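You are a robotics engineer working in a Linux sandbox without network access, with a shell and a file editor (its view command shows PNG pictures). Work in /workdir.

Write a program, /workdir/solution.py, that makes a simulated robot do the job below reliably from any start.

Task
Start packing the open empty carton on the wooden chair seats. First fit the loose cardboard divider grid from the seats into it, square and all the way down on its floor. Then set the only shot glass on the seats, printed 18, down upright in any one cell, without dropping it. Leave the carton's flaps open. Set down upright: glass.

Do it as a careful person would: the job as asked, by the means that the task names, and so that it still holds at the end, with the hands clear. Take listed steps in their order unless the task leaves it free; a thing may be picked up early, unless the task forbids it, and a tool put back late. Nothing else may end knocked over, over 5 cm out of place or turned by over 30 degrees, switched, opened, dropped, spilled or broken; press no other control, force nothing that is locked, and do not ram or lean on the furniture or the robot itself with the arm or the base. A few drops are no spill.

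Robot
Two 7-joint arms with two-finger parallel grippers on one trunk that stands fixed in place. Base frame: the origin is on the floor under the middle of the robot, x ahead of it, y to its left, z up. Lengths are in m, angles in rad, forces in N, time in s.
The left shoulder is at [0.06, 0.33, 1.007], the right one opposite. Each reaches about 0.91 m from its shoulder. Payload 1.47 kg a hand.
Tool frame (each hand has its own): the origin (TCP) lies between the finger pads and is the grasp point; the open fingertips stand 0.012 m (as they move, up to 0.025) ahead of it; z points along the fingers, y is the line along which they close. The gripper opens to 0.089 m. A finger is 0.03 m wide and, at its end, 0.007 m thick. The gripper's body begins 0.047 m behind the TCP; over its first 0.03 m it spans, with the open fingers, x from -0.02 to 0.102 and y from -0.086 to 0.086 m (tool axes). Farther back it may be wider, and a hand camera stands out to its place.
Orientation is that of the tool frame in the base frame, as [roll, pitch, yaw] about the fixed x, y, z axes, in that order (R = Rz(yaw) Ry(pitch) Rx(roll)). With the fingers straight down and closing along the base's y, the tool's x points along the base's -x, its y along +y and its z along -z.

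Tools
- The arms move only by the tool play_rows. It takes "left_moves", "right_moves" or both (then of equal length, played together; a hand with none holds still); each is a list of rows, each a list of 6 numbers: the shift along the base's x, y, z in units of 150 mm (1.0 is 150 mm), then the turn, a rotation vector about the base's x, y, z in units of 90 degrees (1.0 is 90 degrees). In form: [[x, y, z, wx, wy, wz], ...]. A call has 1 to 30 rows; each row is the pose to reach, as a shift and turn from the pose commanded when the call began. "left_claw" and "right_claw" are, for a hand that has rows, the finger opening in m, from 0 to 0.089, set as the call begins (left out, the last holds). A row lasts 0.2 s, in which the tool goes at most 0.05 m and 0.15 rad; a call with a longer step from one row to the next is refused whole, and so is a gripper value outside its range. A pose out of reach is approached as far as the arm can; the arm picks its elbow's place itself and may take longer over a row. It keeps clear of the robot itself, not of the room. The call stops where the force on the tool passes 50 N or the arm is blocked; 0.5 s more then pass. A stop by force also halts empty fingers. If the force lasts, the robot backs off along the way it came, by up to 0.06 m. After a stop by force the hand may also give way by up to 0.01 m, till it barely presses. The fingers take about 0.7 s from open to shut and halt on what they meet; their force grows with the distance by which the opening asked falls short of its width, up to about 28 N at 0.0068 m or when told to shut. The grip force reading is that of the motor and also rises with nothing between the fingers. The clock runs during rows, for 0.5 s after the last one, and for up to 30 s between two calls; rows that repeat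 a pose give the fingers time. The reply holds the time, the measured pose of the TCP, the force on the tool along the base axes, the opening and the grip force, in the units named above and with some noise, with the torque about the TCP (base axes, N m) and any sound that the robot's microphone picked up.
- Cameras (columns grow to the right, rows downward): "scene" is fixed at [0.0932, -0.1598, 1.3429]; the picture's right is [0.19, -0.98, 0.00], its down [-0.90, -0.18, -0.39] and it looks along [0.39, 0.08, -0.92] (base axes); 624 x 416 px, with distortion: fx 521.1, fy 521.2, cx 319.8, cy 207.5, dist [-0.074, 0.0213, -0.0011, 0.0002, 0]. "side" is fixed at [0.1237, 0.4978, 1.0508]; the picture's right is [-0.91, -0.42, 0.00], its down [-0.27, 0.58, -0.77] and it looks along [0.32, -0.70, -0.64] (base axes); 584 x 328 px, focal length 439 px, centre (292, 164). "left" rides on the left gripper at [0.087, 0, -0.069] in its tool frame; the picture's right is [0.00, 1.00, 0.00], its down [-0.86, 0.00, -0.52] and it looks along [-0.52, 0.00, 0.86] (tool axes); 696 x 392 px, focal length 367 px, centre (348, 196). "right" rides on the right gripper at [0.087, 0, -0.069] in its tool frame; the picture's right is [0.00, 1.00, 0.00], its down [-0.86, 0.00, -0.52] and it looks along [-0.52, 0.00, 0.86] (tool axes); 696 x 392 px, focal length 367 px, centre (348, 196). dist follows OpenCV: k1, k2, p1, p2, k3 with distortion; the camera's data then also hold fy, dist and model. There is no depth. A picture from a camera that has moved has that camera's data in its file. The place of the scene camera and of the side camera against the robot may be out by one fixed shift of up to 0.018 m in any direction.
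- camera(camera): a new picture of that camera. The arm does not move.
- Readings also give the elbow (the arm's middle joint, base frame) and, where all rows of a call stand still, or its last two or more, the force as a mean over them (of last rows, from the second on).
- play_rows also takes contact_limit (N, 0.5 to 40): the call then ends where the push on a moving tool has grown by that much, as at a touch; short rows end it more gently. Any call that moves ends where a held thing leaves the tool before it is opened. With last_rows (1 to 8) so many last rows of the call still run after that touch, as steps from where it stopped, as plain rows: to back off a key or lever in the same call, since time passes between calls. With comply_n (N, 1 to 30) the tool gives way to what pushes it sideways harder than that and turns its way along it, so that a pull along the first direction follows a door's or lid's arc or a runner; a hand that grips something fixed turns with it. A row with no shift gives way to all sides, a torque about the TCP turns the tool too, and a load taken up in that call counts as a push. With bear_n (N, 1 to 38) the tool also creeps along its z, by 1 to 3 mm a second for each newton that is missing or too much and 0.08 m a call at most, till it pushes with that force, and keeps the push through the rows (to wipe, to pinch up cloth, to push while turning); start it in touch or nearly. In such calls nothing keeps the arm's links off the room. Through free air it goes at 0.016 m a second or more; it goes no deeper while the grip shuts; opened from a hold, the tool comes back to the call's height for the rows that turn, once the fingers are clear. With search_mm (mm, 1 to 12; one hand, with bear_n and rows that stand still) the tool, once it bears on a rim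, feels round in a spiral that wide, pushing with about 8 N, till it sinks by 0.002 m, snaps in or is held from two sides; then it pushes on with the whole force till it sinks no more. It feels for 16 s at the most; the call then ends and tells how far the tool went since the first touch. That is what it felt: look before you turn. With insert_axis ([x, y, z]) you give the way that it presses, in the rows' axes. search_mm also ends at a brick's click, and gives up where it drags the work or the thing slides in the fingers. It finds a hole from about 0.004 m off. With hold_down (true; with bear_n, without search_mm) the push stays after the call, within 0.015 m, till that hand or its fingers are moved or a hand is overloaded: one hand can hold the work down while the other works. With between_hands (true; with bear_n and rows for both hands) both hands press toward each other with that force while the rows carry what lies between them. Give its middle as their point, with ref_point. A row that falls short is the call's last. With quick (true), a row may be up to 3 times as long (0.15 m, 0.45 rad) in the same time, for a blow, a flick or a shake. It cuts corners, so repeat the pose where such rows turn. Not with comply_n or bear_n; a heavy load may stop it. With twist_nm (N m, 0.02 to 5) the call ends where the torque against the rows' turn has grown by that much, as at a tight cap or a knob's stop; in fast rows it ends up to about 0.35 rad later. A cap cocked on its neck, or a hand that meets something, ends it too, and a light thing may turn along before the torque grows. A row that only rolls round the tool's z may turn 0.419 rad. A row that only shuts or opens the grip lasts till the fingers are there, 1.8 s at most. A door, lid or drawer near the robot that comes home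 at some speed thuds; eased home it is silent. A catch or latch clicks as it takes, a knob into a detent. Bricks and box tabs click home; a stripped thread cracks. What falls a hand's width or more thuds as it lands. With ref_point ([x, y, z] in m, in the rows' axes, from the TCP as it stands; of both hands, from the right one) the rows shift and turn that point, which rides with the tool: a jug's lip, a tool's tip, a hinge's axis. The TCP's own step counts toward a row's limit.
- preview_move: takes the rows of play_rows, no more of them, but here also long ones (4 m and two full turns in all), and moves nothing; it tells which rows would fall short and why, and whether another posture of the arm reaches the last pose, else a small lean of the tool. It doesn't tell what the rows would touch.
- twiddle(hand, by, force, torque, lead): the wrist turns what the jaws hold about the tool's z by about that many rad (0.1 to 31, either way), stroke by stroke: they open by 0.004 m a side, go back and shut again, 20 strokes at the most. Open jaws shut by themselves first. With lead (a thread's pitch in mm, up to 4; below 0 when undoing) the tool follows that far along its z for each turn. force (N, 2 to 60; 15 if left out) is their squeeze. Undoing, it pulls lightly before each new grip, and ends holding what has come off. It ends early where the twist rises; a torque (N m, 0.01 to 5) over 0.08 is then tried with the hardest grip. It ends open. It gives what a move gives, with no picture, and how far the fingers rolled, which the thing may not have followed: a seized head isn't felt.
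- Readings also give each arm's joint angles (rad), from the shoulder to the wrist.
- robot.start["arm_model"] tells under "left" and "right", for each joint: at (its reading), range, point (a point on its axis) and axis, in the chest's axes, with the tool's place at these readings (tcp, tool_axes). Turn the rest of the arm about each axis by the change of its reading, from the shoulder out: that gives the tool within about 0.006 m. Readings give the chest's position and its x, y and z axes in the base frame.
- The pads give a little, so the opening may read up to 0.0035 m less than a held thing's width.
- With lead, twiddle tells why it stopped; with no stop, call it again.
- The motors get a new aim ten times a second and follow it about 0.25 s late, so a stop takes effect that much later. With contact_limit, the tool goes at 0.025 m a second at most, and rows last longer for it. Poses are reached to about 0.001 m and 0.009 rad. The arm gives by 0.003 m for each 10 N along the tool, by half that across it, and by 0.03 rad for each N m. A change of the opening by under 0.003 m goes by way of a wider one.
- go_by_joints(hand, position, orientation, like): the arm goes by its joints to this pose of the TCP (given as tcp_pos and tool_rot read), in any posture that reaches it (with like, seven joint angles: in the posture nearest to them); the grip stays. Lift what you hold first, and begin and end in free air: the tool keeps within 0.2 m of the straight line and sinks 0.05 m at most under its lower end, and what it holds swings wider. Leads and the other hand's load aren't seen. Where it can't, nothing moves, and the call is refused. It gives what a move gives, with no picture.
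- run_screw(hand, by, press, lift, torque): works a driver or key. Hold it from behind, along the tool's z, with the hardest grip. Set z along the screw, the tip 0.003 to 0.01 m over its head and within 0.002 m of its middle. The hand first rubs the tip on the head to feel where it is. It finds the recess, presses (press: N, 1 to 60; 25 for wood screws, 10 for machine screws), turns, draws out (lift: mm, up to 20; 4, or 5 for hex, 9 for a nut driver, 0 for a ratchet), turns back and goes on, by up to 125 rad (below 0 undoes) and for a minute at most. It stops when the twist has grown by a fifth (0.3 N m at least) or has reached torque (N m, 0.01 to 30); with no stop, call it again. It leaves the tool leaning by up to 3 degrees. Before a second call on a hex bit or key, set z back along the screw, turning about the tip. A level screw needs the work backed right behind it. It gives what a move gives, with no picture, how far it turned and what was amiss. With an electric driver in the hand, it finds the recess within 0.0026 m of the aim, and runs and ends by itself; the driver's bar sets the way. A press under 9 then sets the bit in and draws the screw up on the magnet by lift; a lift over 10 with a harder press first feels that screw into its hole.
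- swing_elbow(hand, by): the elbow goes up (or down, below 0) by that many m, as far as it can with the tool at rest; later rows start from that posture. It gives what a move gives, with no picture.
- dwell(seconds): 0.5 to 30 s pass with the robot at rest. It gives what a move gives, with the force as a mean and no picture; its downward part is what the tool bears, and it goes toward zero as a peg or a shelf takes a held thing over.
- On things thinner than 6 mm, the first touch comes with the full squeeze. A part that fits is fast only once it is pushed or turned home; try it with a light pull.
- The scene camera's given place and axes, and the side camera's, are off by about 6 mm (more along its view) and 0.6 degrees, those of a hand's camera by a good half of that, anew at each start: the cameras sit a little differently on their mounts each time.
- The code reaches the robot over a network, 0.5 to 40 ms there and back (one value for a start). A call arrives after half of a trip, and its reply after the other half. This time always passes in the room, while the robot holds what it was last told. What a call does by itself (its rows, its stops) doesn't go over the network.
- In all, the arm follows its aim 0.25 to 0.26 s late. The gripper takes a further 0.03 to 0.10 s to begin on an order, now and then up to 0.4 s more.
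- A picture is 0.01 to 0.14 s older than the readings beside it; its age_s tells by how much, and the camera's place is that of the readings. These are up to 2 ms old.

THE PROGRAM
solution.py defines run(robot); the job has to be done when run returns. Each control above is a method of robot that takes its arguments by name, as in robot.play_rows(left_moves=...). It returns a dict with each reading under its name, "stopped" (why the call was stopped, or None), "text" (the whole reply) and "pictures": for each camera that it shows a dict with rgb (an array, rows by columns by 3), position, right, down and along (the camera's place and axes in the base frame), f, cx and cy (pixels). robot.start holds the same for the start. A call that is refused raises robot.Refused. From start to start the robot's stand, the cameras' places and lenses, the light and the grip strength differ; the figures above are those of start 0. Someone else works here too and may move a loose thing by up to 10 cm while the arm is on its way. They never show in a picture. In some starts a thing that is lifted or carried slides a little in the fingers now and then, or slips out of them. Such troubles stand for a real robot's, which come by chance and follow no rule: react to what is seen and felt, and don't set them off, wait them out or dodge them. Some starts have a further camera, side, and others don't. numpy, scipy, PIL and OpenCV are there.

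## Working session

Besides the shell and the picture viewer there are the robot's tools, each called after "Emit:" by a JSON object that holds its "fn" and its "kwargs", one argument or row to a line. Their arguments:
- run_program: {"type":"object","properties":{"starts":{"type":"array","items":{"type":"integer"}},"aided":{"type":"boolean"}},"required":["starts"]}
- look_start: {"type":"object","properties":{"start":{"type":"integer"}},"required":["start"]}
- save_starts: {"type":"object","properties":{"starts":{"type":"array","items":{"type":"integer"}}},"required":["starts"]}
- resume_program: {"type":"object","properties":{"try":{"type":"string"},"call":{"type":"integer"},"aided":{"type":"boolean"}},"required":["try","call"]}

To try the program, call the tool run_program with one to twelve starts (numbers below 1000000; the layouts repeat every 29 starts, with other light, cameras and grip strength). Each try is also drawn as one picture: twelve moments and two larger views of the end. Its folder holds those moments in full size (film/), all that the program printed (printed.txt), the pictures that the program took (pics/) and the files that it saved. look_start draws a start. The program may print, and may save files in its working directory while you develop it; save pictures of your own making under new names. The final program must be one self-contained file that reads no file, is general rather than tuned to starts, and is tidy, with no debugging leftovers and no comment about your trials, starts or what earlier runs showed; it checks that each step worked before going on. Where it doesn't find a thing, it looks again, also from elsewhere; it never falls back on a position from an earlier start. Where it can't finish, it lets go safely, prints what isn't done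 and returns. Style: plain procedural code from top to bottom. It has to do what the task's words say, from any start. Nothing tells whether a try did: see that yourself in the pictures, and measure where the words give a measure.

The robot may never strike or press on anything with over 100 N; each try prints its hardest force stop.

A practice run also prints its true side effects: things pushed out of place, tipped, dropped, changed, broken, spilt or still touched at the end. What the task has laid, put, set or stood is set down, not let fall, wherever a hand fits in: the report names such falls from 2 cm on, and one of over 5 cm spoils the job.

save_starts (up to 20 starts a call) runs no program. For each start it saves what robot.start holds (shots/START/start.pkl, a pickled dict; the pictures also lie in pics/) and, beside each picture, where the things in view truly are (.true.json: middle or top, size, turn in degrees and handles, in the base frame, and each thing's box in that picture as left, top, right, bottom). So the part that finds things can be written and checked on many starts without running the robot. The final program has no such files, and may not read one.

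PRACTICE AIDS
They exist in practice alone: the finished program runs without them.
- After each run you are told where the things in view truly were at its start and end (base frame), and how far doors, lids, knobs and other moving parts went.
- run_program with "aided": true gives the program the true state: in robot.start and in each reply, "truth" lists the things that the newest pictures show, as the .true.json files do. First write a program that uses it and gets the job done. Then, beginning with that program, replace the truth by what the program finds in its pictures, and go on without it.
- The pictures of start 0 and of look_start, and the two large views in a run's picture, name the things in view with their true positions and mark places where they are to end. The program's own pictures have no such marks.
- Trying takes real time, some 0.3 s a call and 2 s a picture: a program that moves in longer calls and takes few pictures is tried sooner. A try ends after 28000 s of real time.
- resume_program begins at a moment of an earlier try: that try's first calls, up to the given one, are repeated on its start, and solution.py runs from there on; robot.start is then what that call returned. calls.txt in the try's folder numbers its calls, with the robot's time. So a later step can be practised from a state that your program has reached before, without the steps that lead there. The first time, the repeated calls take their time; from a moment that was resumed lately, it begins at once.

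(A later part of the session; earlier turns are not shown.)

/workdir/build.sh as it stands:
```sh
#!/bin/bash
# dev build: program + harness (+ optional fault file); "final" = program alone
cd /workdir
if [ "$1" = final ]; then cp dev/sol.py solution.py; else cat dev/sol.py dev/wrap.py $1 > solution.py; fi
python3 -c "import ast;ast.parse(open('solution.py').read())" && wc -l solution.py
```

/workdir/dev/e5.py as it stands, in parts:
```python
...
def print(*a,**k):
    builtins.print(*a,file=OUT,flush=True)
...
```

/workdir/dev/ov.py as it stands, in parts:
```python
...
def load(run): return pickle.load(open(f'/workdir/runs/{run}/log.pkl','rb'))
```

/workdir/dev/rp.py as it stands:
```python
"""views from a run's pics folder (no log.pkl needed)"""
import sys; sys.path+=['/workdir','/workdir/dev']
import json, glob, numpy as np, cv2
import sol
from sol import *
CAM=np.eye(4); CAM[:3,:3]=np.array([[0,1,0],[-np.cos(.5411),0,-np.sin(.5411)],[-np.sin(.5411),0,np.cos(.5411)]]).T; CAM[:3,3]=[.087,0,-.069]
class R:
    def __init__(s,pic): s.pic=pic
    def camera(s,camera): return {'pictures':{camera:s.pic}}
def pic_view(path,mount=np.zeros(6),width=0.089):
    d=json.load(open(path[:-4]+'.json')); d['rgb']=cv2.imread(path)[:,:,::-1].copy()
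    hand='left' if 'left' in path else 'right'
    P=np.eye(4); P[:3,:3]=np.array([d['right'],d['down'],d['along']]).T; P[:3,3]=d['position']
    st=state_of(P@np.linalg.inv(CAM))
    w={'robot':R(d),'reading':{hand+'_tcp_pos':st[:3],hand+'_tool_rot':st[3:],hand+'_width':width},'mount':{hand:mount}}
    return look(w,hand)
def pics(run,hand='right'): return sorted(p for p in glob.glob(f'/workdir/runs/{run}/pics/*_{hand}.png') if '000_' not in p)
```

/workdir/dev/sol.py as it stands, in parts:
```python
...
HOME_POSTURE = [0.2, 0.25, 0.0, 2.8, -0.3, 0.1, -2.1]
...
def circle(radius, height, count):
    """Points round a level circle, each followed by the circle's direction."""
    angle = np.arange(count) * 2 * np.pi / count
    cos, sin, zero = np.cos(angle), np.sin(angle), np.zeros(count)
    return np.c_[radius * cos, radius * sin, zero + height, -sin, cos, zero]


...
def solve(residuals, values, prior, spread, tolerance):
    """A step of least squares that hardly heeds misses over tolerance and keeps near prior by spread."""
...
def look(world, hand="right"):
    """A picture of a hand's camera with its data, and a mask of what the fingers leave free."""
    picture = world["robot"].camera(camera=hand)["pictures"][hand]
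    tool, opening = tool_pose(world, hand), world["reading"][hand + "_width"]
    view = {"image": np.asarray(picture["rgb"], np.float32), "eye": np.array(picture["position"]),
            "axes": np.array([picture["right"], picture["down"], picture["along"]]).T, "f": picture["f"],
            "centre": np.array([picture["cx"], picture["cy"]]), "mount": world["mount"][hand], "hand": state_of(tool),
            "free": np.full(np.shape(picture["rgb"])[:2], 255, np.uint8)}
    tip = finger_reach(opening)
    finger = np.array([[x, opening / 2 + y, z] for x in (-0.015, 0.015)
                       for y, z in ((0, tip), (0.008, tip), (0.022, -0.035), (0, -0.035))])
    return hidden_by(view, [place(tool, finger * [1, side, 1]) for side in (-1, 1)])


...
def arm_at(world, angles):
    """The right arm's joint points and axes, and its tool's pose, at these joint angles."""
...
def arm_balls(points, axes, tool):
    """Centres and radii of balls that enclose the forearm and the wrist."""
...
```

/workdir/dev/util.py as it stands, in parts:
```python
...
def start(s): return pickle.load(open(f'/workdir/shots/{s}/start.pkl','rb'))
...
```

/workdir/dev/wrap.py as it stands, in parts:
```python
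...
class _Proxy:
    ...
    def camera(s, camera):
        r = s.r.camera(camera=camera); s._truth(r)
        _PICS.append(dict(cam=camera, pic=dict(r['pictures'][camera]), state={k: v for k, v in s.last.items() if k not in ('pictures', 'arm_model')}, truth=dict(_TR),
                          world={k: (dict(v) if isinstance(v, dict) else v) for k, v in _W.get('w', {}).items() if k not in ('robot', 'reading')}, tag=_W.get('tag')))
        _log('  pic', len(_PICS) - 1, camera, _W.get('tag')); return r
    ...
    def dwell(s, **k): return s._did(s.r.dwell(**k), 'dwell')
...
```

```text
truly, parts that move: carton a narrow flap turns from 0 (shut) to 170 (open) degrees: 160 at the start, 160 to 160 on the way, 160 at the end; ring light head turns from -55 (shut) to 8 (open) degrees: 0 at the start, 0 to 0.1 on the way, 0.1 at the end; carton a far dust flap turns from 0 (shut) to 125 (open) degrees: 112 at the start, 112 to 112 on the way, 112 at the end; carton a near dust flap turns from 0 (shut) to 125 (open) degrees: 112 at the start, 112 to 112 on the way, 112 at the end; carton a wide flap turns from 0 (shut) to 170 (open) degrees: 160.4 at the start, 160.4 to 160.5 on the way, 160.5 at the end; ring light power button slides from 0 (shut) to 2 (open) mm: -0 at the start, -0 to -0 on the way, -0 at the end; second cabinet door turns from 0 (shut) to 92 (open) degrees: 89.8 at the start, 89.8 to 89.8 on the way, 89.8 at the end; bottom cabinet door turns from 0 (shut) to 92 (open) degrees: -0 at the start, -0 to -0 on the way, -0 at the end
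Done: the divider is on the carton's floor, the glass stands in a cell and the flaps are open.

start 3008: the program ran to its end; ended at 207 s after 96 calls; force stops 0; side effects: none; picture: runs/023_start3008/film.png
truly, at the start (base frame, m): divider middle [0.5, -0.19, 0.41], turned 180.0 degrees; carton A top [0.5, 0.07, 0.385], turned 180.0 degrees; glass middle [0.42, -0.37, 0.413], turned 180.0 degrees; carton a far dust flap middle [0.618, 0.07, 0.468], turned to 112.0 degrees (shut 0.0, open 125.0); carton a narrow flap middle [0.5, 0.184, 0.463], turned to 160.0 degrees (shut 0.0, open 170.0); left wooden chair middle [0.628, 0.134, 0.495], turned 178.0 degrees; ring light head middle [0.602, -0.385, 0.813], turned to 0.0 degrees (shut -55.0, open 8.0); smallest bag pack middle [0.683, 0.275, 0.438]; short bag pack middle [0.67, 0.27, 0.422], turned -94.0 degrees; carton middle [0.5, 0.07, 0.416], turned 180.0 degrees; carton a near dust flap middle [0.382, 0.07, 0.468], turned to 112.0 degrees (shut 0.0, open 125.0); medium bag pack middle [0.66, 0.267, 0.406], turned -88.0 degrees; carton a wide flap middle [0.5, -0.061, 0.469], turned to 160.4 degrees (shut 0.0, open 170.0); long bag pack middle [0.656, 0.265, 0.39], turned -92.0 degrees; ring light middle [0.628, -0.359, 0.556], turned 180.0 degrees; ring light power button middle [0.584, -0.372, 0.406], slid to -0.0 (shut 0.0, open 0.002)
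truly, at the end (base frame, m): divider middle [0.504, 0.075, 0.413], turned 180.0 degrees; carton A top [0.504, 0.075, 0.385], turned -180.0 degrees; glass middle [0.475, 0.076, 0.416], turned -179.0 degrees; carton a wide flap middle [0.505, -0.056, 0.469], turned to 160.5 degrees (shut 0.0, open 170.0); ring light head middle [0.602, -0.385, 0.813], turned to 0.0 degrees (shut -55.0, open 8.0); carton a near dust flap middle [0.386, 0.075, 0.468], turned to 112.0 degrees (shut 0.0, open 125.0); glass middle [0.595, 0.6, 0.781], turned -85.0 degrees; ring light middle [0.628, -0.359, 0.556], turned 180.0 degrees; ring light power button middle [0.584, -0.372, 0.406], slid to -0.0 (shut 0.0, open 0.002); right wooden chair middle [0.61, -0.289, 0.495], turned 178.0 degrees; glass middle [0.665, 0.6, 0.781], turned -73.0 degrees; carton a narrow flap middle [0.504, 0.189, 0.463], turned to 160.1 degrees (shut 0.0, open 170.0); carton middle [0.504, 0.075, 0.416], turned -180.0 degrees
truly, parts that move: carton a far dust flap turns from 0 (shut) to 125 (open) degrees: 112 at the start, 112 to 112 on the way, 112 at the end; carton a narrow flap turns from 0 (shut) to 170 (open) degrees: 160 at the start, 160 to 160.1 on the way, 160.1 at the end; ring light head turns from -55 (shut) to 8 (open) degrees: 0 at the start, 0 to 0 on the way, 0 at the end; carton a near dust flap turns from 0 (shut) to 125 (open) degrees: 112 at the start, 112 to 112 on the way, 112 at the end; carton a wide flap turns from 0 (shut) to 170 (open) degrees: 160.4 at the start, 160.4 to 160.5 on the way, 160.5 at the end; ring light power button slides from 0 (shut) to 2 (open) mm: -0 at the start, -0 to -0 on the way, -0 at the end; second cabinet door turns from 0 (shut) to 92 (open)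 degrees: 89.8 at the start, 89.8 to 89.8 on the way, 89.8 at the end; bottom cabinet door turns from 0 (shut) to 92 (open) degrees: -0 at the start, -0 to -0 on the way, -0 at the end
Done: the divider is on the carton's floor, the glass stands in a cell and the flaps are open.

start 3009: the program ran to its end; ended at 203 s after 96 calls; force stops 0; side effects: none; picture: runs/023_start3009/film.png
truly, at the start (base frame, m): divider middle [0.5, -0.19, 0.41], turned 180.0 degrees; carton A top [0.5, 0.07, 0.385], turned 180.0 degrees; glass middle [0.42, -0.37, 0.413], turned 180.0 degrees; ring light head middle [0.602, -0.385, 0.813], turned to 0.0 degrees (shut -55.0, open 8.0); carton a near dust flap middle [0.382, 0.07, 0.468], turned to 112.0 degrees (shut 0.0, open 125.0); carton a wide flap middle [0.5, -0.061, 0.469], turned to 160.4 degrees (shut 0.0, open 170.0); carton a far dust flap middle [0.618, 0.07, 0.468], turned to 112.0 degrees (shut 0.0, open 125.0); carton a narrow flap middle [0.5, 0.184, 0.463], turned to 160.0 degrees (shut 0.0, open 170.0); carton middle [0.5, 0.07, 0.416], turned 180.0 degrees; left wooden chair middle [0.628, 0.134, 0.495], turned 178.0 degrees; ring light middle [0.628, -0.359, 0.556], turned 180.0 degrees; thick white card pack middle [0.482, -0.671, 0.77], turned 178.0 degrees; small flat carton middle [0.494, -0.671, 0.739], turned 179.0 degrees; small flat carton middle [0.492, -0.671, 0.719], turned 179.0 degrees; small flat carton middle [0.492, -0.672, 0.744], turned 179.0 degrees; small flat carton middle [0.492, -0.671, 0.754], turned 178.0 degrees
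truly, at the end (base frame, m): divider middle [0.503, 0.074, 0.413], turned 180.0 degrees; carton A top [0.504, 0.075, 0.385], turned 180.0 degrees; glass middle [0.474, 0.073, 0.416], turned 180.0 degrees; carton a wide flap middle [0.503, -0.056, 0.469], turned to 160.5 degrees (shut 0.0, open 170.0); ring light head middle [0.602, -0.385, 0.813], turned to 0.0 degrees (shut -55.0, open 8.0); carton a near dust flap middle [0.385, 0.075, 0.468], turned to 112.0 degrees (shut 0.0, open 125.0); glass middle [0.595, 0.6, 0.781], turned -85.0 degrees; ring light middle [0.628, -0.359, 0.556], turned 180.0 degrees; ring light power button middle [0.584, -0.372, 0.406], slid to -0.0 (shut 0.0, open 0.002); right wooden chair middle [0.61, -0.289, 0.495], turned 178.0 degrees; carton a narrow flap middle [0.504, 0.189, 0.463], turned to 160.0 degrees (shut 0.0, open 170.0); carton middle [0.504, 0.075, 0.416], turned 180.0 degrees
truly, parts that move: ring light head turns from -55 (shut) to 8 (open) degrees: 0 at the start, 0 to 0 on the way, 0 at the end; carton a near dust flap turns from 0 (shut) to 125 (open) degrees: 112 at the start, 112 to 112 on the way, 112 at the end; carton a wide flap turns from 0 (shut) to 170 (open) degrees: 160.4 at the start, 160.4 to 160.5 on the way, 160.5 at the end; carton a far dust flap turns from 0 (shut) to 125 (open) degrees: 112 at the start, 112 to 112 on the way, 112 at the end; carton a narrow flap turns from 0 (shut) to 170 (open) degrees: 160 at the start, 160 to 160 on the way, 160 at the end; second cabinet door turns from 0 (shut) to 92 (open) degrees: 89.8 at the start, 89.8 to 89.8 on the way, 89.8 at the end; ring light power button slides from 0 (shut) to 2 (open) mm: -0 at the start, -0 to -0 on the way, -0 at the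 end; bottom cabinet door turns from 0 (shut) to 92 (open) degrees: -0 at the start, -0 to -0 on the way, -0 at the end
Done: the divider is on the carton's floor, the glass stands in a cell and the flaps are open.

start 3010: the program ran to its end; ended at 200 s after 96 calls; force stops 0; side effects: none; picture: runs/023_start3010/film.png
truly, at the start (base frame, m): divider middle [0.5, -0.19, 0.41], turned 180.0 degrees; carton A top [0.5, 0.07, 0.385], turned 180.0 degrees; glass middle [0.42, -0.37, 0.413], turned 180.0 degrees; carton a far dust flap middle [0.618, 0.07, 0.468], turned to 112.0 degrees (shut 0.0, open 125.0); carton a narrow flap middle [0.5, 0.184, 0.463], turned to 160.0 degrees (shut 0.0, open 170.0); carton a near dust flap middle [0.382, 0.07, 0.468], turned to 112.0 degrees (shut 0.0, open 125.0); carton a wide flap middle [0.5, -0.061, 0.469], turned to 160.4 degrees (shut 0.0, open 170.0); carton middle [0.5, 0.07, 0.416], turned 180.0 degrees; left wooden chair middle [0.628, 0.134, 0.495], turned 178.0 degrees; ring light head middle [0.602, -0.385, 0.813], turned to 0.0 degrees (shut -55.0, open 8.0); smallest bag pack middle [0.683, 0.275, 0.438]; short bag pack middle [0.67, 0.27, 0.422], turned -94.0 degrees; medium bag pack middle [0.66, 0.267, 0.406], turned -88.0 degrees; long bag pack middle [0.656, 0.265, 0.39], turned -92.0 degrees; ring light middle [0.628, -0.359, 0.556], turned 180.0 degrees; right wooden chair middle [0.61, -0.289, 0.495], turned 178.0 degrees
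truly, at the end (base frame, m): divider middle [0.504, 0.075, 0.413], turned 180.0 degrees; carton A top [0.505, 0.074, 0.385], turned 180.0 degrees; glass middle [0.476, 0.076, 0.416], turned 180.0 degrees; carton a wide flap middle [0.505, -0.056, 0.469], turned to 160.5 degrees (shut 0.0, open 170.0); ring light head middle [0.602, -0.385, 0.813], turned to 0.0 degrees (shut -55.0, open 8.0); carton a near dust flap middle [0.386, 0.075, 0.468], turned to 112.0 degrees (shut 0.0, open 125.0); glass middle [0.595, 0.6, 0.781], turned -85.0 degrees; ring light power button middle [0.584, -0.372, 0.406], slid to -0.0 (shut 0.0, open 0.002); ring light middle [0.628, -0.359, 0.556], turned 180.0 degrees; right wooden chair middle [0.61, -0.289, 0.495], turned 178.0 degrees; carton a narrow flap middle [0.505, 0.189, 0.463], turned to 160.1 degrees (shut 0.0, open 170.0); carton middle [0.505, 0.074, 0.416], turned 180.0 degrees
truly, parts that move: carton a far dust flap turns from 0 (shut) to 125 (open) degrees: 112 at the start, 112 to 112 on the way, 112 at the end; carton a narrow flap turns from 0 (shut) to 170 (open) degrees: 160 at the start, 160 to 160.1 on the way, 160.1 at the end; carton a near dust flap turns from 0 (shut) to 125 (open) degrees: 112 at the start, 112 to 112 on the way, 112 at the end; carton a wide flap turns from 0 (shut) to 170 (open) degrees: 160.4 at the start, 160.4 to 160.5 on the way, 160.5 at the end; ring light head turns from -55 (shut) to 8 (open) degrees: 0 at the start, 0 to 0 on the way, 0 at the end; ring light power button slides from 0 (shut) to 2 (open) mm: -0 at the start, -0 to -0 on the way, -0 at the end; second cabinet door turns from 0 (shut) to 92 (open) degrees: 89.8 at the start, 89.8 to 89.8 on the way, 89.8 at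 the end; bottom cabinet door turns from 0 (shut) to 92 (open) degrees: -0 at the start, -0 to -0 on the way, -0 at the end
Done: the divider is on the carton's floor, the glass stands in a cell and the flaps are open.

start 3011: the program ran to its end; ended at 228 s after 111 calls; force stops 0; side effects: none; picture: runs/023_start3011/film.png
truly, at the start (base frame, m): divider middle [0.5, -0.19, 0.41], turned -180.0 degrees; carton A top [0.5, 0.07, 0.385], turned -180.0 degrees; glass middle [0.42, -0.37, 0.413], turned -180.0 degrees; carton a far dust flap middle [0.618, 0.07, 0.468], turned to 112.0 degrees (shut 0.0, open 125.0); left wooden chair middle [0.628, 0.134, 0.495], turned 178.0 degrees; ring light middle [0.628, -0.358, 0.556], turned 180.0 degrees; ring light power button middle [0.584, -0.372, 0.406], slid to -0.0 (shut 0.0, open 0.002); carton a wide flap middle [0.5, -0.061, 0.469], turned to 160.4 degrees (shut 0.0, open 170.0); carton a narrow flap middle [0.5, 0.184, 0.463], turned to 160.0 degrees (shut 0.0, open 170.0); right wooden chair middle [0.61, -0.289, 0.495], turned 178.0 degrees; small flat carton middle [0.492, -0.671, 0.71], turned 178.0 degrees; small flat carton middle [0.493, -0.671, 0.719], turned 179.0 degrees; small flat carton middle [0.493, -0.673, 0.715], turned 179.0 degrees; small flat carton middle [0.493, -0.673, 0.724], turned 178.0 degrees; second cabinet door middle [0.265, -0.668, 0.637], turned to 89.8 degrees (shut 0.0, open 92.0); small flat carton middle [0.494, -0.673, 0.729], turned 179.0 degrees
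truly, at the end (base frame, m): divider middle [0.507, 0.08, 0.413], turned 180.0 degrees; carton A top [0.508, 0.079, 0.385], turned 180.0 degrees; glass middle [0.481, 0.081, 0.416], turned -180.0 degrees; carton a wide flap middle [0.508, -0.051, 0.469], turned to 160.5 degrees (shut 0.0, open 170.0); carton a near dust flap middle [0.389, 0.079, 0.468], turned to 112.0 degrees (shut 0.0, open 125.0); glass middle [0.595, 0.6, 0.781], turned -85.0 degrees; ring light middle [0.628, -0.358, 0.556], turned 180.0 degrees; ring light power button middle [0.584, -0.372, 0.406], slid to -0.0 (shut 0.0, open 0.002); right wooden chair middle [0.61, -0.289, 0.495], turned 178.0 degrees; carton a narrow flap middle [0.508, 0.194, 0.463], turned to 160.1 degrees (shut 0.0, open 170.0)
truly, parts that move: carton a far dust flap turns from 0 (shut) to 125 (open) degrees: 112 at the start, 112 to 112 on the way, 112 at the end; ring light power button slides from 0 (shut) to 2 (open) mm: -0 at the start, -0 to -0 on the way, -0 at the end; carton a wide flap turns from 0 (shut) to 170 (open) degrees: 160.4 at the start, 160.4 to 160.5 on the way, 160.5 at the end; carton a narrow flap turns from 0 (shut) to 170 (open) degrees: 160 at the start, 160 to 160.1 on the way, 160.1 at the end; second cabinet door turns from 0 (shut) to 92 (open) degrees: 89.8 at the start, 89.8 to 89.8 on the way, 89.8 at the end; carton a near dust flap turns from 0 (shut) to 125 (open) degrees: 112 at the start, 112 to 112 on the way, 112 at the end; bottom cabinet door turns from 0 (shut) to 92 (open) degrees: -0 at the start, -0 to -0 on the way, -0 at the end
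Done: the divider is on the carton's floor, the glass stands in a cell and the flaps are open.

start 3012: the program ran to its end; ended at 206 s after 96 calls; force stops 0; side effects: none; picture: runs/023_start3012/film.png
truly, at the start (base frame, m): divider middle [0.5, -0.19, 0.41], turned -180.0 degrees; carton A top [0.5, 0.07, 0.385], turned -180.0 degrees; glass middle [0.42, -0.37, 0.413], turned -180.0 degrees; carton a far dust flap middle [0.618, 0.07, 0.468], turned to 112.0 degrees (shut 0.0, open 125.0); carton a narrow flap middle [0.5, 0.184, 0.463], turned to 160.0 degrees (shut 0.0, open 170.0); left wooden chair middle [0.628, 0.134, 0.495], turned 178.0 degrees; carton middle [0.5, 0.07, 0.416], turned -180.0 degrees; smallest bag pack middle [0.683, 0.275, 0.438]; carton a wide flap middle [0.5, -0.061, 0.469], turned to 160.4 degrees (shut 0.0, open 170.0); short bag pack middle [0.67, 0.27, 0.422], turned -94.0 degrees; carton a near dust flap middle [0.382, 0.07, 0.468], turned to 112.0 degrees (shut 0.0, open 125.0); medium bag pack middle [0.66, 0.267, 0.406], turned -88.0 degrees; ring light head middle [0.602, -0.385, 0.813], turned to 0.0 degrees (shut -55.0, open 8.0); long bag pack middle [0.656, 0.265, 0.39], turned -92.0 degrees; ring light middle [0.628, -0.358, 0.556], turned 180.0 degrees; right wooden chair middle [0.61, -0.289, 0.495], turned 178.0 degrees
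truly, at the end (base frame, m): divider middle [0.504, 0.074, 0.413], turned 180.0 degrees; carton A top [0.504, 0.075, 0.385], turned 180.0 degrees; glass middle [0.477, 0.075, 0.416], turned 180.0 degrees; carton a wide flap middle [0.504, -0.056, 0.469], turned to 160.5 degrees (shut 0.0, open 170.0); ring light head middle [0.602, -0.385, 0.813], turned to 0.0 degrees (shut -55.0, open 8.0); carton a near dust flap middle [0.386, 0.075, 0.468], turned to 112.0 degrees (shut 0.0, open 125.0); glass middle [0.595, 0.6, 0.781], turned -85.0 degrees; ring light middle [0.628, -0.358, 0.556], turned 180.0 degrees; ring light power button middle [0.584, -0.372, 0.406], slid to -0.0 (shut 0.0, open 0.002); right wooden chair middle [0.61, -0.289, 0.495], turned 178.0 degrees; carton a narrow flap middle [0.504, 0.189, 0.463], turned to 160.1 degrees (shut 0.0, open 170.0); carton middle [0.504, 0.075, 0.416], turned 180.0 degrees
truly, parts that move: carton a far dust flap turns from 0 (shut) to 125 (open) degrees: 112 at the start, 112 to 112 on the way, 112 at the end; carton a narrow flap turns from 0 (shut) to 170 (open) degrees: 160 at the start, 160 to 160.1 on the way, 160.1 at the end; carton a wide flap turns from 0 (shut) to 170 (open) degrees: 160.4 at the start, 160.4 to 160.5 on the way, 160.5 at the end; carton a near dust flap turns from 0 (shut) to 125 (open) degrees: 112 at the start, 112 to 112 on the way, 112 at the end; ring light head turns from -55 (shut) to 8 (open) degrees: 0 at the start, 0 to 0 on the way, 0 at the end; ring light power button slides from 0 (shut) to 2 (open) mm: -0 at the start, -0 to -0 on the way, -0 at the end; second cabinet door turns from 0 (shut) to 92 (open) degrees: 89.8 at the start, 89.8 to 89.8 on the way, 89.8 at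 the end; bottom cabinet door turns from 0 (shut) to 92 (open) degrees: -0 at the start, -0 to -0 on the way, -0 at the end
Done: the divider is on the carton's floor, the glass stands in a cell and the flaps are open.
```

```bash
cd /workdir && short() { sed -E "s/ M \[[^]]*\]//; s/ q \[[^]]*\]//" | cut -c1-190; }; n=$(grep -n "fingers met" runs/023_start3003/trace.txt | cut -d: -f1); sed -n "$((n-12)),$((n+2))p" runs/023_start3003/trace.txt | short; grep "TRUTH glass\|>> plan" runs/023_start3003/trace.txt | head -9 | short; echo; echo 3011; grep -n "lower_\|press_\|lift_from_c" runs/023_start3011/trace.txt; n=$(grep -n "lower_.* False" runs/023_start3011/trace.txt | head -1 | cut -d: -f1); sed -n "$((n-17)),$((n+1))p" runs/023_start3011/trace.txt | short
```

```text
   fit glass ok [383.0, -476.0, 381.6, 0.0, 0.0, 0.0] [0.87, 19.0]
t=200.2 {} at [339.5, -219.4, 699.5] F [0.5, -0.3, -0.8] w 0.0887 
t=201.2 joints at [340.1, -220.1, 700.1] F [0.8, 0.3, 0.0] w 0.0887 
  pic 31 left survey
>> survey cpu 10.6 {'carton': [504.3, 24.4, 381.6, 0.0, 0.0, 0.6], 'lamp': [630.8, -468.1, 381.6, 0.0, 0.0, 0.0], 'divider': [504.4, 23.5, 384.2, 1.3, 2.8, 5.1], 'glass': [383.0, -476.0, 381
>> plan cpu 3.0 [[383.0, -476.0, 588.6, 3141.6, 0.0, 1047.2], [383.0, -476.0, 458.3, 3141.6, 0.0, 1047.2]]
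t=207.9 {'right_claw': 0.07} at [382.0, -475.8, 587.4] F [-0.1, 0.0, -0.1] w 0.0701 
t=209.2 {} at [380.6, -476.1, 488.3] F [-0.1, 0.3, 0.3] w 0.0701 
t=210.2 {} at [385.0, -475.6, 488.4] F [0.5, 0.4, -1.0] w 0.0701 
  pic 32 right take_hold
   fit glass ok [383.1, -476.3, 381.6, 0.0, 0.0, 0.0] [0.93, 26.0]
t=212.0 {'contact_limit': 2.5} at [389.2, -477.4, 474.4] F [0.2, 0.8, -0.1] w 0.0701 stopped in row 7 (right hand): the arm was blocked (forearm on something outside); the commanded pose is 
!! the fingers met something on their way down to the glass
t=213.2 {} at [390.3, -477.8, 488.6] F [-0.1, -0.8, -0.2] w 0.0701 
t=214.1 {} at [383.0, -476.3, 488.8] F [0.1, 0.3, 0.4] w 0.0701 
    TRUTH glass ([0.42, -0.42, 0.413], 180.0, 0)
>> plan cpu 2.9 [[500.0, -252.9, 574.0, 3141.5, 6.3, 1571.6], [500.0, -240.9, 443.1, 3141.5, 6.3, 1571.6]]
>> plan cpu 2.9 [[419.9, -420.7, 588.7, 3141.6, 0.0, 1570.8], [419.9, -420.7, 458.3, 3141.6, 0.0, 1570.8]]
    TRUTH glass ([0.386, -0.471, 0.413], 174.0, 0)
    TRUTH glass ([0.383, -0.475, 0.413], 174.0, 0)
>> plan cpu 3.0 [[383.0, -476.0, 588.6, 3141.6, 0.0, 1047.2], [383.0, -476.0, 458.3, 3141.6, 0.0, 1047.2]]
>> plan cpu 2.9 [[383.3, -475.6, 588.5, 3141.6, 0.0, 1047.2], [383.3, -475.6, 458.3, 3141.6, 0.0, 1047.2]]
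    TRUTH glass ([0.384, -0.477, 0.413], 174.0, 0)
    TRUTH glass ([0.384, -0.476, 0.421], 174.0, 0)

3011
81:>> lower_divider cpu 0.3 False
82:  pic 16 left lift_from_carton
85:  pic 17 left lift_from_carton
88:  pic 18 left lift_from_carton
93:>> lift_from_carton cpu 0.6 
121:>> press_divider cpu 0.3 True
122:>> lower_divider cpu 0.5 True
188:>> lower_glass cpu 0.7 True
  pic 14 left watch_carton
   fit carton ok [499.9, 70.1, 381.8, 0.0, 0.0, -1.2] [0.79, 68.0]
>> watch_carton cpu 0.2 (0.3, [499.7, 69.9, 381.8, 0.0, 0.0, -1.0])
t=112.4 {} at [503.5, 73.0, 543.4] F [-0.9, -0.1, -0.5] w 0.0017 
    TRUTH divider ([0.501, 0.069, 0.509], 179.0, 10)
    TRUTH divider ([0.501, 0.069, 0.51], 179.0, 10)
  pic 15 right see_hold
   fit divider NO [498.0, 64.5, 482.0, -143.1, 84.8, -10.5] [0.9, 42.0]
>> see_hold cpu 0.3 ('hold', [-0.4, 0.1, -62.0, -0.8, -2.4, 1571.6], 'world', [498.1, 64.7, 482.2, -141.2, 85.4, -11.1])
t=115.1 {'contact_limit': 2.5} at [503.6, 75.2, 512.9] F [0.8, 0.0, -0.3] w 0.0017 
    TRUTH divider ([0.5, 0.071, 0.479], 179.0, 10)
t=116.6 {'contact_limit': 2.5} at [508.4, 80.3, 511.6] F [-0.9, 0.2, -0.4] w 0.0017 
    TRUTH divider ([0.505, 0.076, 0.478], 180.0, 10)
    TRUTH carton ([0.502, 0.072, 0.416], -180.0, 0)
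t=118.2 {'contact_limit': 2.5} at [506.6, 78.4, 508.6] F [-0.2, -0.4, 0.1] w 0.0017 stopped in row 5 (right hand): the force on the tool changed by as much as was asked; the commanded pose n
    TRUTH divider ([0.504, 0.076, 0.475], 180.0, 6)
    TRUTH carton ([0.503, 0.074, 0.416], -180.0, 0)
>> lower_divider cpu 0.3 False
  pic 16 left lift_from_carton
```

```bash
cd /workdir && n=$(grep -n "fingers met" runs/023_start3003/trace.txt | cut -d: -f1); sed -n "$((n-6)),$((n+48))p" runs/023_start3003/trace.txt | grep "^t=" | sed -E "s/ M \[[^]]*\]//" | cut -c1-200 | sed -n '1,5p;13,22p'; ls runs/023_start3003/film; python3 - <<'E'
import json,glob
seen={}
for f in glob.glob('/workdir/shots/*/pics/*.true.json')+glob.glob('/workdir/shots/*/*.true.json'):
    T=json.load(open(f)); T=T if isinstance(T,list) else T.get('things',T)
    c=[x for x in T if x['name']=='carton']
    if not c or abs(c[0]['centre'][0]-.5)>.01 or abs(c[0]['centre'][1]-.02)>.01: continue
    for x in T:
        if 'centre' in x and x['centre'][1]<-.5 and 'flat' not in x['name']: seen[x['name']]=(x['centre'],x.get('size'),x.get('yaw'))
for k,v in seen.items(): print(k,v)
E
```

```text
t=207.9 {'right_claw': 0.07} at [382.0, -475.8, 587.4] F [-0.1, 0.0, -0.1] w 0.0701 q [-0.42, 0.76, -0.0, 2.49, 0.0, -0.1, -1.48] 
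t=209.2 {} at [380.6, -476.1, 488.3] F [-0.1, 0.3, 0.3] w 0.0701 q [-0.42, 1.12, -0.01, 2.27, -0.02, -0.26, -1.45] 
t=210.2 {} at [385.0, -475.6, 488.4] F [0.5, 0.4, -1.0] w 0.0701 q [-0.42, 1.13, -0.01, 2.26, -0.01, -0.24, -1.45] 
t=212.0 {'contact_limit': 2.5} at [389.2, -477.4, 474.4] F [0.2, 0.8, -0.1] w 0.0701 q [-0.42, 1.18, -0.0, 2.21, -0.03, -0.26, -1.45] stopped in row 7 (right hand): the arm was blocked (forearm on som
t=213.2 {} at [390.3, -477.8, 488.6] F [-0.1, -0.8, -0.2] w 0.0701 q [-0.43, 1.13, -0.0, 2.25, -0.03, -0.24, -1.45] 
t=235.2 joints at [340.4, -220.2, 699.9] F [0.4, -0.2, 0.6] w 0.0887 q [0.17, 0.23, 0.12, 2.82, -0.3, 0.1, -1.95] 
t=241.9 {'right_claw': 0.07} at [382.5, -475.6, 589.0] F [-0.9, -0.3, -1.0] w 0.07 q [-0.44, 0.75, 0.01, 2.5, -0.01, -0.11, -1.47] 
t=243.2 {} at [384.1, -474.4, 488.0] F [0.4, -0.3, 0.4] w 0.07 q [-0.42, 1.12, -0.01, 2.26, -0.02, -0.24, -1.44] 
t=244.1 {} at [383.7, -476.4, 488.2] F [-0.5, -0.6, 0.4] w 0.07 q [-0.42, 1.12, -0.01, 2.26, -0.03, -0.24, -1.44] 
t=246.6 {'contact_limit': 2.5} at [381.8, -475.8, 458.3] F [-0.3, -0.8, 0.6] w 0.07 q [-0.42, 1.23, -0.01, 2.18, -0.03, -0.27, -1.44] 
t=248.2 {'right_claw': 0.0} at [383.2, -477.0, 458.4] F [0.3, 0.6, 0.3] w 0.0504 q [-0.43, 1.23, -0.01, 2.18, -0.04, -0.27, -1.44] 
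t=249.5 {'contact_limit': 5} at [383.5, -476.6, 466.3] F [0.5, 0.0, -0.8] w 0.0504 q [-0.43, 1.2, -0.01, 2.2, -0.04, -0.27, -1.44] 
t=251.3 {'contact_limit': 3} at [383.4, -475.8, 488.5] F [-0.1, -1.1, -0.3] w 0.0504 q [-0.42, 1.12, -0.01, 2.26, -0.04, -0.24, -1.43] 
t=253.2 {} at [383.1, -475.2, 590.1] F [0.0, 0.0, -0.6] w 0.0504 q [-0.42, 0.75, -0.01, 2.5, -0.07, -0.1, -1.42] 
t=258.3 {} at [477.4, 26.5, 586.3] F [-0.6, 0.1, -0.6] w 0.0504 q [0.85, 1.0, -0.13, 1.77, 0.3, 0.38, -0.54] 
00_0s.png
01_13s.png
02_60s.png
03_88s.png
04_100s.png
05_124s.png
06_138s.png
07_178s.png
08_200s.png
09_225s.png
10_275s.png
11_293s.png
second cabinet door ([0.265, -0.718, 0.637], None, None)
thick white card pack ([0.482, -0.721, 0.77], [0.235, 0.3, 0.018], 178.0)
```

View /workdir/runs/023_start3003/film.png

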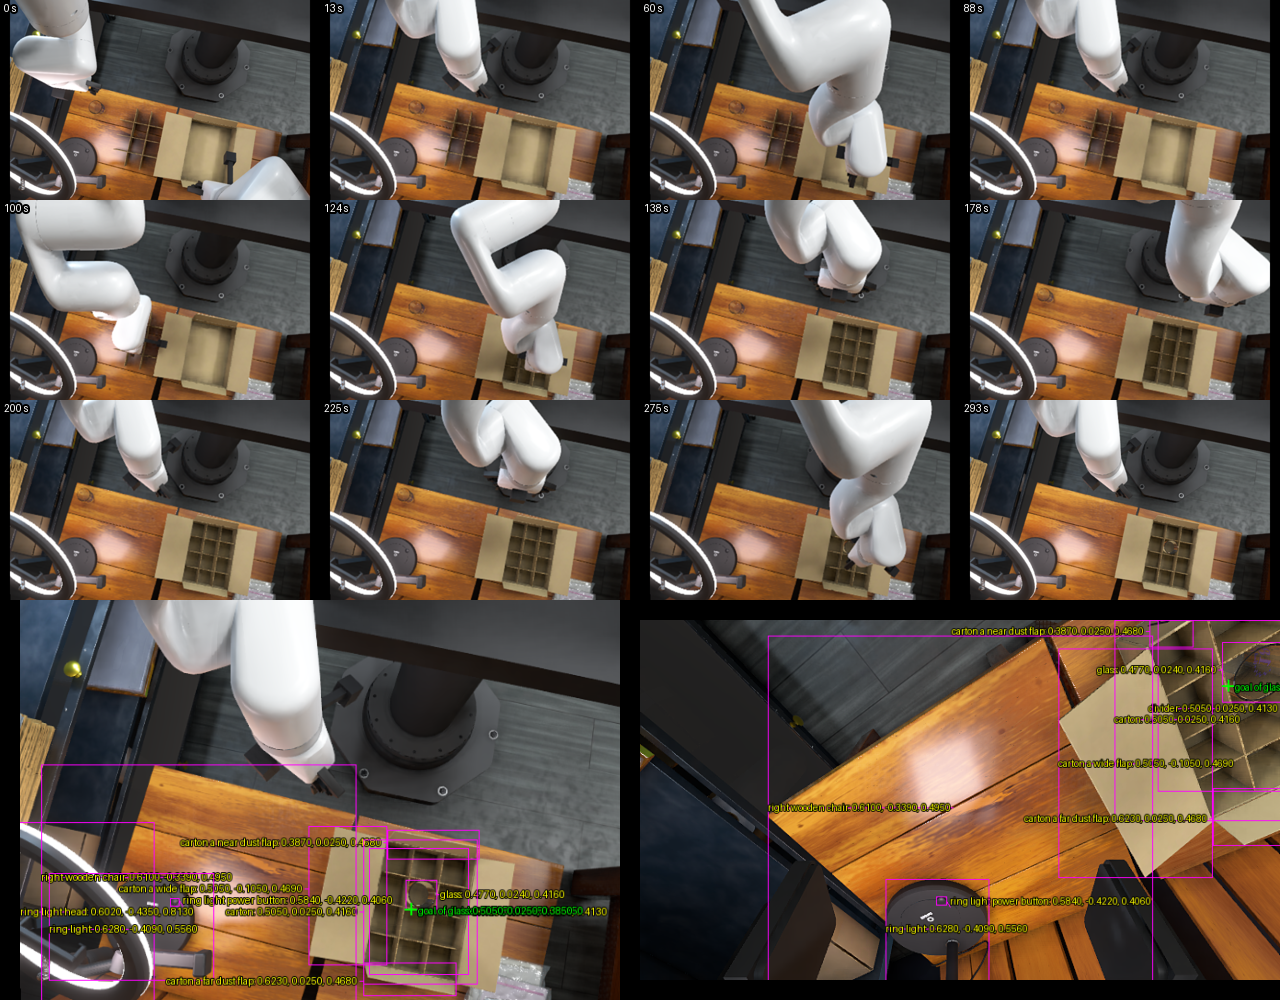

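```bash
cd /workdir && grep -n " 21[0-3]\.[0-9] s" runs/023_start3003/calls.txt; grep "forearm" runs/023_start3003/trace.txt | cut -c150-400; cat > solution.py <<'E'
import numpy as np, pickle
from PIL import Image
def run(robot):
    print(robot.start['text'][:420])
    for c in ('scene','side','right'):
        try: robot.camera(camera=c)
        except robot.Refused as e: print(c,e)
    # left hand looks toward the right arm
    r=robot.dwell(seconds=.5)
    print(r['right_joint angles'], r['right_elbow'])
E
```

```text
91:91 210.2 s play_rows
92:92 210.2 s camera
93:93 212.0 s play_rows
94:94 213.2 s play_rows
-1.45] stopped in row 7 (right hand): the arm was blocked (forearm on something outside); the commanded pose is now the measured one
```

Emit:
{"fn": "resume_program", "kwargs": {
  "try": "023_start3003",
  "call": 93,
  "aided": true
}}

```text
start 3003: the program ran to its end; ended at 213 s after 4 calls; force stops 0; side effects: cabinet door3 is still touched; picture: runs/024_start3003/film.png
truly, at the start (base frame, m): divider middle [0.5, -0.24, 0.41], turned 180.0 degrees; carton A top [0.5, 0.02, 0.385], turned 180.0 degrees; glass middle [0.42, -0.42, 0.413], turned 180.0 degrees; carton a far dust flap middle [0.618, 0.02, 0.468], turned to 112.0 degrees (shut 0.0, open 125.0); left wooden chair middle [0.628, 0.084, 0.495], turned 178.0 degrees; carton a narrow flap middle [0.5, 0.134, 0.463], turned to 160.0 degrees (shut 0.0, open 170.0); carton a wide flap middle [0.5, -0.111, 0.469], turned to 160.4 degrees (shut 0.0, open 170.0); carton middle [0.5, 0.02, 0.416], turned 180.0 degrees; ring light head middle [0.602, -0.435, 0.813], turned to 0.0 degrees (shut -55.0, open 8.0); carton a near dust flap middle [0.382, 0.02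, 0.468], turned to 112.0 degrees (shut 0.0, open 125.0); ring light middle [0.628, -0.409, 0.556], turned 180.0 degrees; smallest bag pack middle [0.683, 0.225, 0.438]; ring light power button middle [0.584, -0.422, 0.406], slid to -0.0 (shut 0.0, open 0.002); short bag pack middle [0.67, 0.22, 0.422], turned -94.0 degrees; medium bag pack middle [0.66, 0.217, 0.406], turned -88.0 degrees; second cabinet door middle [0.265, -0.718, 0.637], turned to 89.8 degrees (shut 0.0, open 92.0)
truly, at the end (base frame, m): divider middle [0.504, 0.024, 0.413], turned -180.0 degrees; carton A top [0.504, 0.025, 0.385], turned -180.0 degrees; glass middle [0.383, -0.475, 0.413], turned 175.0 degrees; ring light power button middle [0.584, -0.422, 0.406], slid to -0.0 (shut 0.0, open 0.002); ring light middle [0.628, -0.409, 0.556], turned 180.0 degrees; right wooden chair middle [0.61, -0.339, 0.495], turned 178.0 degrees; small taped parcel middle [0.571, -0.716, 0.386], turned -179.0 degrees; bottom cabinet door middle [0.265, -0.608, 0.19], turned to -0.0 degrees (shut 0.0, open 92.0); second cabinet door middle [0.265, -0.718, 0.637], turned to 89.8 degrees (shut 0.0, open 92.0); small flat carton middle [0.491, -0.722, 0.71], turned 178.0 degrees; foam wrap roll middle [0.315, -0.685, 0.165], turned 180.0 degrees; small flat carton middle [0.493, -0.723, 0.715], turned 179.0 degrees; small flat carton middle [0.492, -0.721, 0.719], turned 179.0 degrees; small flat carton middle [0.493, -0.723, 0.724], turned 178.0 degrees; small flat carton middle [0.494, -0.723, 0.729], turned 179.0 degrees; small flat carton middle [0.494, -0.722, 0.734], turned 178.0 degrees
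truly, parts that move: carton a far dust flap turns from 0 (shut) to 125 (open) degrees: 112 at the start, 112 to 112 on the way, 112 at the end; carton a narrow flap turns from 0 (shut) to 170 (open) degrees: 160 at the start, 160 to 160 on the way, 160 at the end; carton a wide flap turns from 0 (shut) to 170 (open) degrees: 160.4 at the start, 160.4 to 160.5 on the way, 160.5 at the end; ring light head turns from -55 (shut) to 8 (open) degrees: 0 at the start, 0 to 0 on the way, 0 at the end; carton a near dust flap turns from 0 (shut) to 125 (open) degrees: 112 at the start, 112 to 112 on the way, 112 at the end; ring light power button slides from 0 (shut) to 2 (open) mm: -0 at the start, -0 to -0 on the way, -0 at the end; second cabinet door turns from 0 (shut) to 92 (open) degrees: 89.8 at the start, 89.8 to 89.8 on the way, 89.8 at the end; bottom cabinet door turns from 0 (shut) to 92 (open) degrees: -0 at the start, -0 to -0 on the way, -0 at the end
time: 212.2
left_tcp_pos: [0.3802, 0.3002, 0.8801]
left_tool_rot: [3.142, 0.0, 3.141]
left_force: [-0.1, -0.4, 0.2]
left_moment: [0.01, 0.01, 0.01]
left_width: 0.0888
left_grip_force: 0.0
left_joint angles: [0.066, -0.382, 0.028, 2.686, 0.014, 0.838, -3.06]
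left_elbow: [-0.0001, 0.3325, 1.2996]
right_tcp_pos: [0.3847, -0.4773, 0.4588]
right_tool_rot: [-3.14, -0.004, 1.049]
right_force: [-0.1, 0.1, -0.2]
right_moment:
[-0.429, 1.225, -0.005, 2.175, -0.031, -0.257, -1.45] [0.3288, -0.4516, 1.0558]
```

```bash
cd /workdir && ./build.sh final; ls runs/024_start3003/pics | tail -12
```

```text
955 solution.py
115_scene.json
115_scene.png
116_side.json
116_side.png
117_right.json
117_right.png
```

View /workdir/runs/024_start3003/pics/115_scene.png

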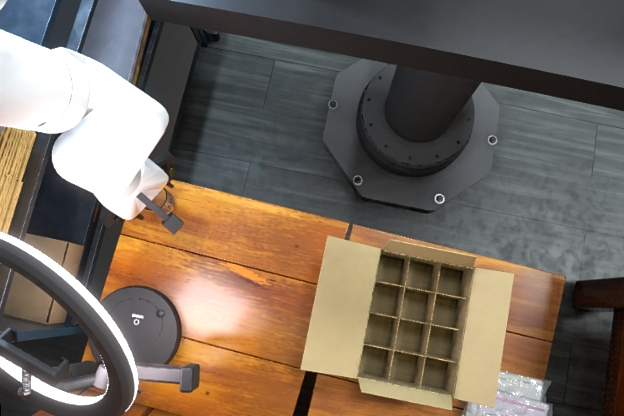

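```bash
cd /workdir/dev && cat > r7.py <<'E'
from r1 import *
import pickle
S=pickle.load(open('/workdir/shots/3/start.pkl','rb'))
class Rb: start=S
w={'robot':Rb,'reading':S}
for q in ([-0.429,1.225,-0.005,2.175,-0.031,-0.257,-1.45],[-0.42,1.12,-0.01,2.27,-0.02,-0.26,-1.45]):
    p,a,t=arm_at(w,np.array(q)); print(p[3:],t[:3,3]); c,r=arm_balls(p,a,t); print(np.c_[c,r,c[:,1]-r])
E
python3 r7.py
```

```text
[[ 0.3267 -0.4522  1.057 ]
 [ 0.3147 -0.4484  0.706 ]
 [ 0.3147 -0.4484  0.706 ]
 [ 0.3847 -0.4777  0.6089]] [ 0.3847 -0.4771  0.4591]
[[ 0.3147 -0.4484  0.706   0.05   -0.4984]
 [ 0.2952 -0.4945  0.7058  0.055  -0.5495]
 [ 0.3049 -0.5042  0.7542  0.055  -0.5592]
 [ 0.3244 -0.4909  0.8026  0.05   -0.5409]
 [ 0.3498 -0.4638  0.851   0.05   -0.5138]
 [ 0.3615 -0.469   0.8994  0.052  -0.521 ]
 [ 0.3755 -0.4751  0.9574  0.055  -0.5301]
 [ 0.3847 -0.478   0.6989  0.048  -0.526 ]
 [ 0.3847 -0.4779  0.6539  0.048  -0.5259]
 [ 0.3847 -0.4777  0.6089  0.048  -0.5257]
 [ 0.3847 -0.4775  0.5589  0.048  -0.5255]]
[[ 0.3215 -0.4472  1.0874]
 [ 0.3119 -0.4464  0.7364]
 [ 0.3119 -0.4464  0.7364]
 [ 0.3827 -0.4771  0.6403]] [ 0.3841 -0.4783  0.4905]
[[ 0.3119 -0.4464  0.7364  0.05   -0.4964]
 [ 0.2922 -0.4923  0.7366  0.055  -0.5473]
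 [ 0.3017 -0.5016  0.7851  0.055  -0.5566]
 [ 0.3209 -0.4879  0.8335  0.05   -0.5379]
 [ 0.3461 -0.4604  0.8818  0.05   -0.5104]
 [ 0.3575 -0.465   0.9302  0.052  -0.517 ]
 [ 0.3711 -0.4706  0.9884  0.055  -0.5256]
 [ 0.3819 -0.4763  0.7303  0.048  -0.5243]
 [ 0.3823 -0.4767  0.6853  0.048  -0.5247]
 [ 0.3827 -0.4771  0.6403  0.048  -0.5251]
 [ 0.3831 -0.4775  0.5903  0.048  -0.5255]]
```

```bash
cd /workdir/dev && cat > r8.py <<'E'
from r1 import *
import pickle, itertools
rays=[]
for f in sorted(glob.glob('/workdir/shots/*/pics/000_scene.png')+glob.glob('/workdir/shots/*/pics/000_side.png')):
    T=json.load(open(f[:-4].replace('side','scene')+'.true.json')); T=T if isinstance(T,list) else T.get('things',T)
    c=[x for x in T if x['name'] in('carton','divider')]
    if not c: continue
    off=np.r_[np.array(c[0]['centre'][:2])-([.5,.02] if c[0]['name']=='carton' else [.5,-.24]),0]
    d=json.load(open(f[:-4]+'.json')); im=cv2.imread(f); h=cv2.cvtColor(im,cv2.COLOR_BGR2HSV)
    m=((h[...,0]>23)&(h[...,0]<36)&(h[...,1]>150)&(h[...,2]>70)).astype(np.uint8); m=cv2.morphologyEx(m,cv2.MORPH_CLOSE,np.ones((5,5)))
    n,l,st,cen=cv2.connectedComponentsWithStats(m)
    K=np.array([[d['f'],0,d['cx']],[0,d.get('fy',d['f']),d['cy']],[0,0,1]])
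    for k in range(1,n):
        if 25<st[k,4]<400 and .6<st[k,2]/st[k,3]<1.6:
            u=cv2.undistortPoints(cen[k].reshape(1,1,2),K,np.array(d.get('dist',[0]*5),float))[0,0]
            v=np.array([d['right'],d['down'],d['along']]).T@np.r_[u,1]; rays.append((np.array(d['position'])-off,v/np.linalg.norm(v)))
O=np.array([r[0] for r in rays]); V=np.array([r[1] for r in rays]); print(len(O))
def tri(i):
    A=np.eye(3)-V[i][:,:,None]*V[i][:,None,:]; return np.linalg.solve(A.sum(0)+1e-9*np.eye(3),np.einsum('nij,nj->i',A,O[i]))
left=np.ones(len(O),bool)
for _ in range(4):
    best=[]
    for i,j in itertools.combinations(np.flatnonzero(left),2):
        p=tri([i,j])
        if p[1]>-.45 or not .1<p[2]<1.1: continue
        inl=np.flatnonzero(left&(np.linalg.norm(np.cross(p-O,V),axis=1)<.014))
        if len(inl)>len(best): best=inl
    if len(best)>2: print(len(best),tri(best)); left[best]=False
S=pickle.load(open('/workdir/shots/3/start.pkl','rb'))
class Rb: start=S
p,a,t=arm_at({'robot':Rb,'reading':S},np.array(HOME_POSTURE)); print('bulge at home',-a[5],p[5],t[:3,3])
E
python3 r8.py; grep -h "joints at" ../runs/023*/trace.txt | sed -E 's/.* q //' | sort | uniq -c | sort -rn | head -4
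```

```text
17
14 [ 0.2641 -0.5859  0.6716]
bulge at home [ 0.4783 -0.8778  0.027 ] [ 0.2872 -0.2838  0.9439] [ 0.3545 -0.2547  0.6963]
      3 [0.23, 0.23, 0.09, 2.82, -0.2, 0.1, -2.02] 
      3 [0.2, 0.23, 0.11, 2.82, -0.24, 0.1, -1.99] 
      3 [0.18, 0.23, 0.12, 2.82, -0.29, 0.1, -1.96] 
      2 [0.21, 0.23, 0.1, 2.82, -0.27, 0.09, -1.97] 
```

```bash
cd /workdir/dev && cat > r9.py <<'E'
from r1 import *
import pickle
S=pickle.load(open('/workdir/shots/3/start.pkl','rb'))
class Rb: start=S
p,a,t=arm_at({'robot':Rb,'reading':S},np.array([-0.429,1.225,-0.005,2.175,-0.031,-0.257,-1.45])); C,Rr=arm_balls(p,a,t)
out=[]
for f,balls,box in (('024_start3003/pics/115_scene',1,(0,0,260,260)),('024_start3003/pics/000_scene',0,(0,0,260,260)),('024_start3003/pics/116_side',1,None)):
    f='/workdir/runs/'+f
    try: d=json.load(open(f+'.json'))
    except FileNotFoundError: f=f.replace('024','023'); d=json.load(open(f+'.json'))
    im=cv2.imread(f+'.png'); K=np.array([[d['f'],0,d['cx']],[0,d.get('fy',d['f']),d['cy']],[0,0,1]]); A=np.array([d['right'],d['down'],d['along']])
    def pr(P):
        L=(np.array(P,float)-d['position'])@A.T; return cv2.projectPoints(L,np.zeros(3),np.zeros(3),K,np.array(d.get('dist',[0]*5),float))[0][:,0],L[:,2]
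    s=2; im=cv2.resize(im,None,fx=s,fy=s,interpolation=cv2.INTER_CUBIC); u,z=pr(C)
    if balls:
        for q,zz,r in zip(u,z,Rr): cv2.circle(im,tuple((q*s).astype(int).tolist()),int(s*d['f']*r/zz),(0,200,0),1)
    for y,col in ((-.56,(0,0,255)),(-.608,(255,0,255))):
        cv2.polylines(im,[(pr([(x,y,.65) for x in np.arange(.1,.66,.05)])[0]*s).astype(np.int32)],False,col,1)
    k=pr([(.2641,-.5859,.6716)])[0][0]; cv2.circle(im,tuple((k*s).astype(int).tolist()),4,(255,255,0),1)
    if box is None: x=int(np.clip(k[0]*s-260,0,im.shape[1]-520)); im=im[:520,x:x+520]
    else: im=im[:520,:520]
    out.append(im)
cv2.imwrite('/tmp/k.png',np.hstack(out))
E
python3 r9.py
```

```text
(no output)
```

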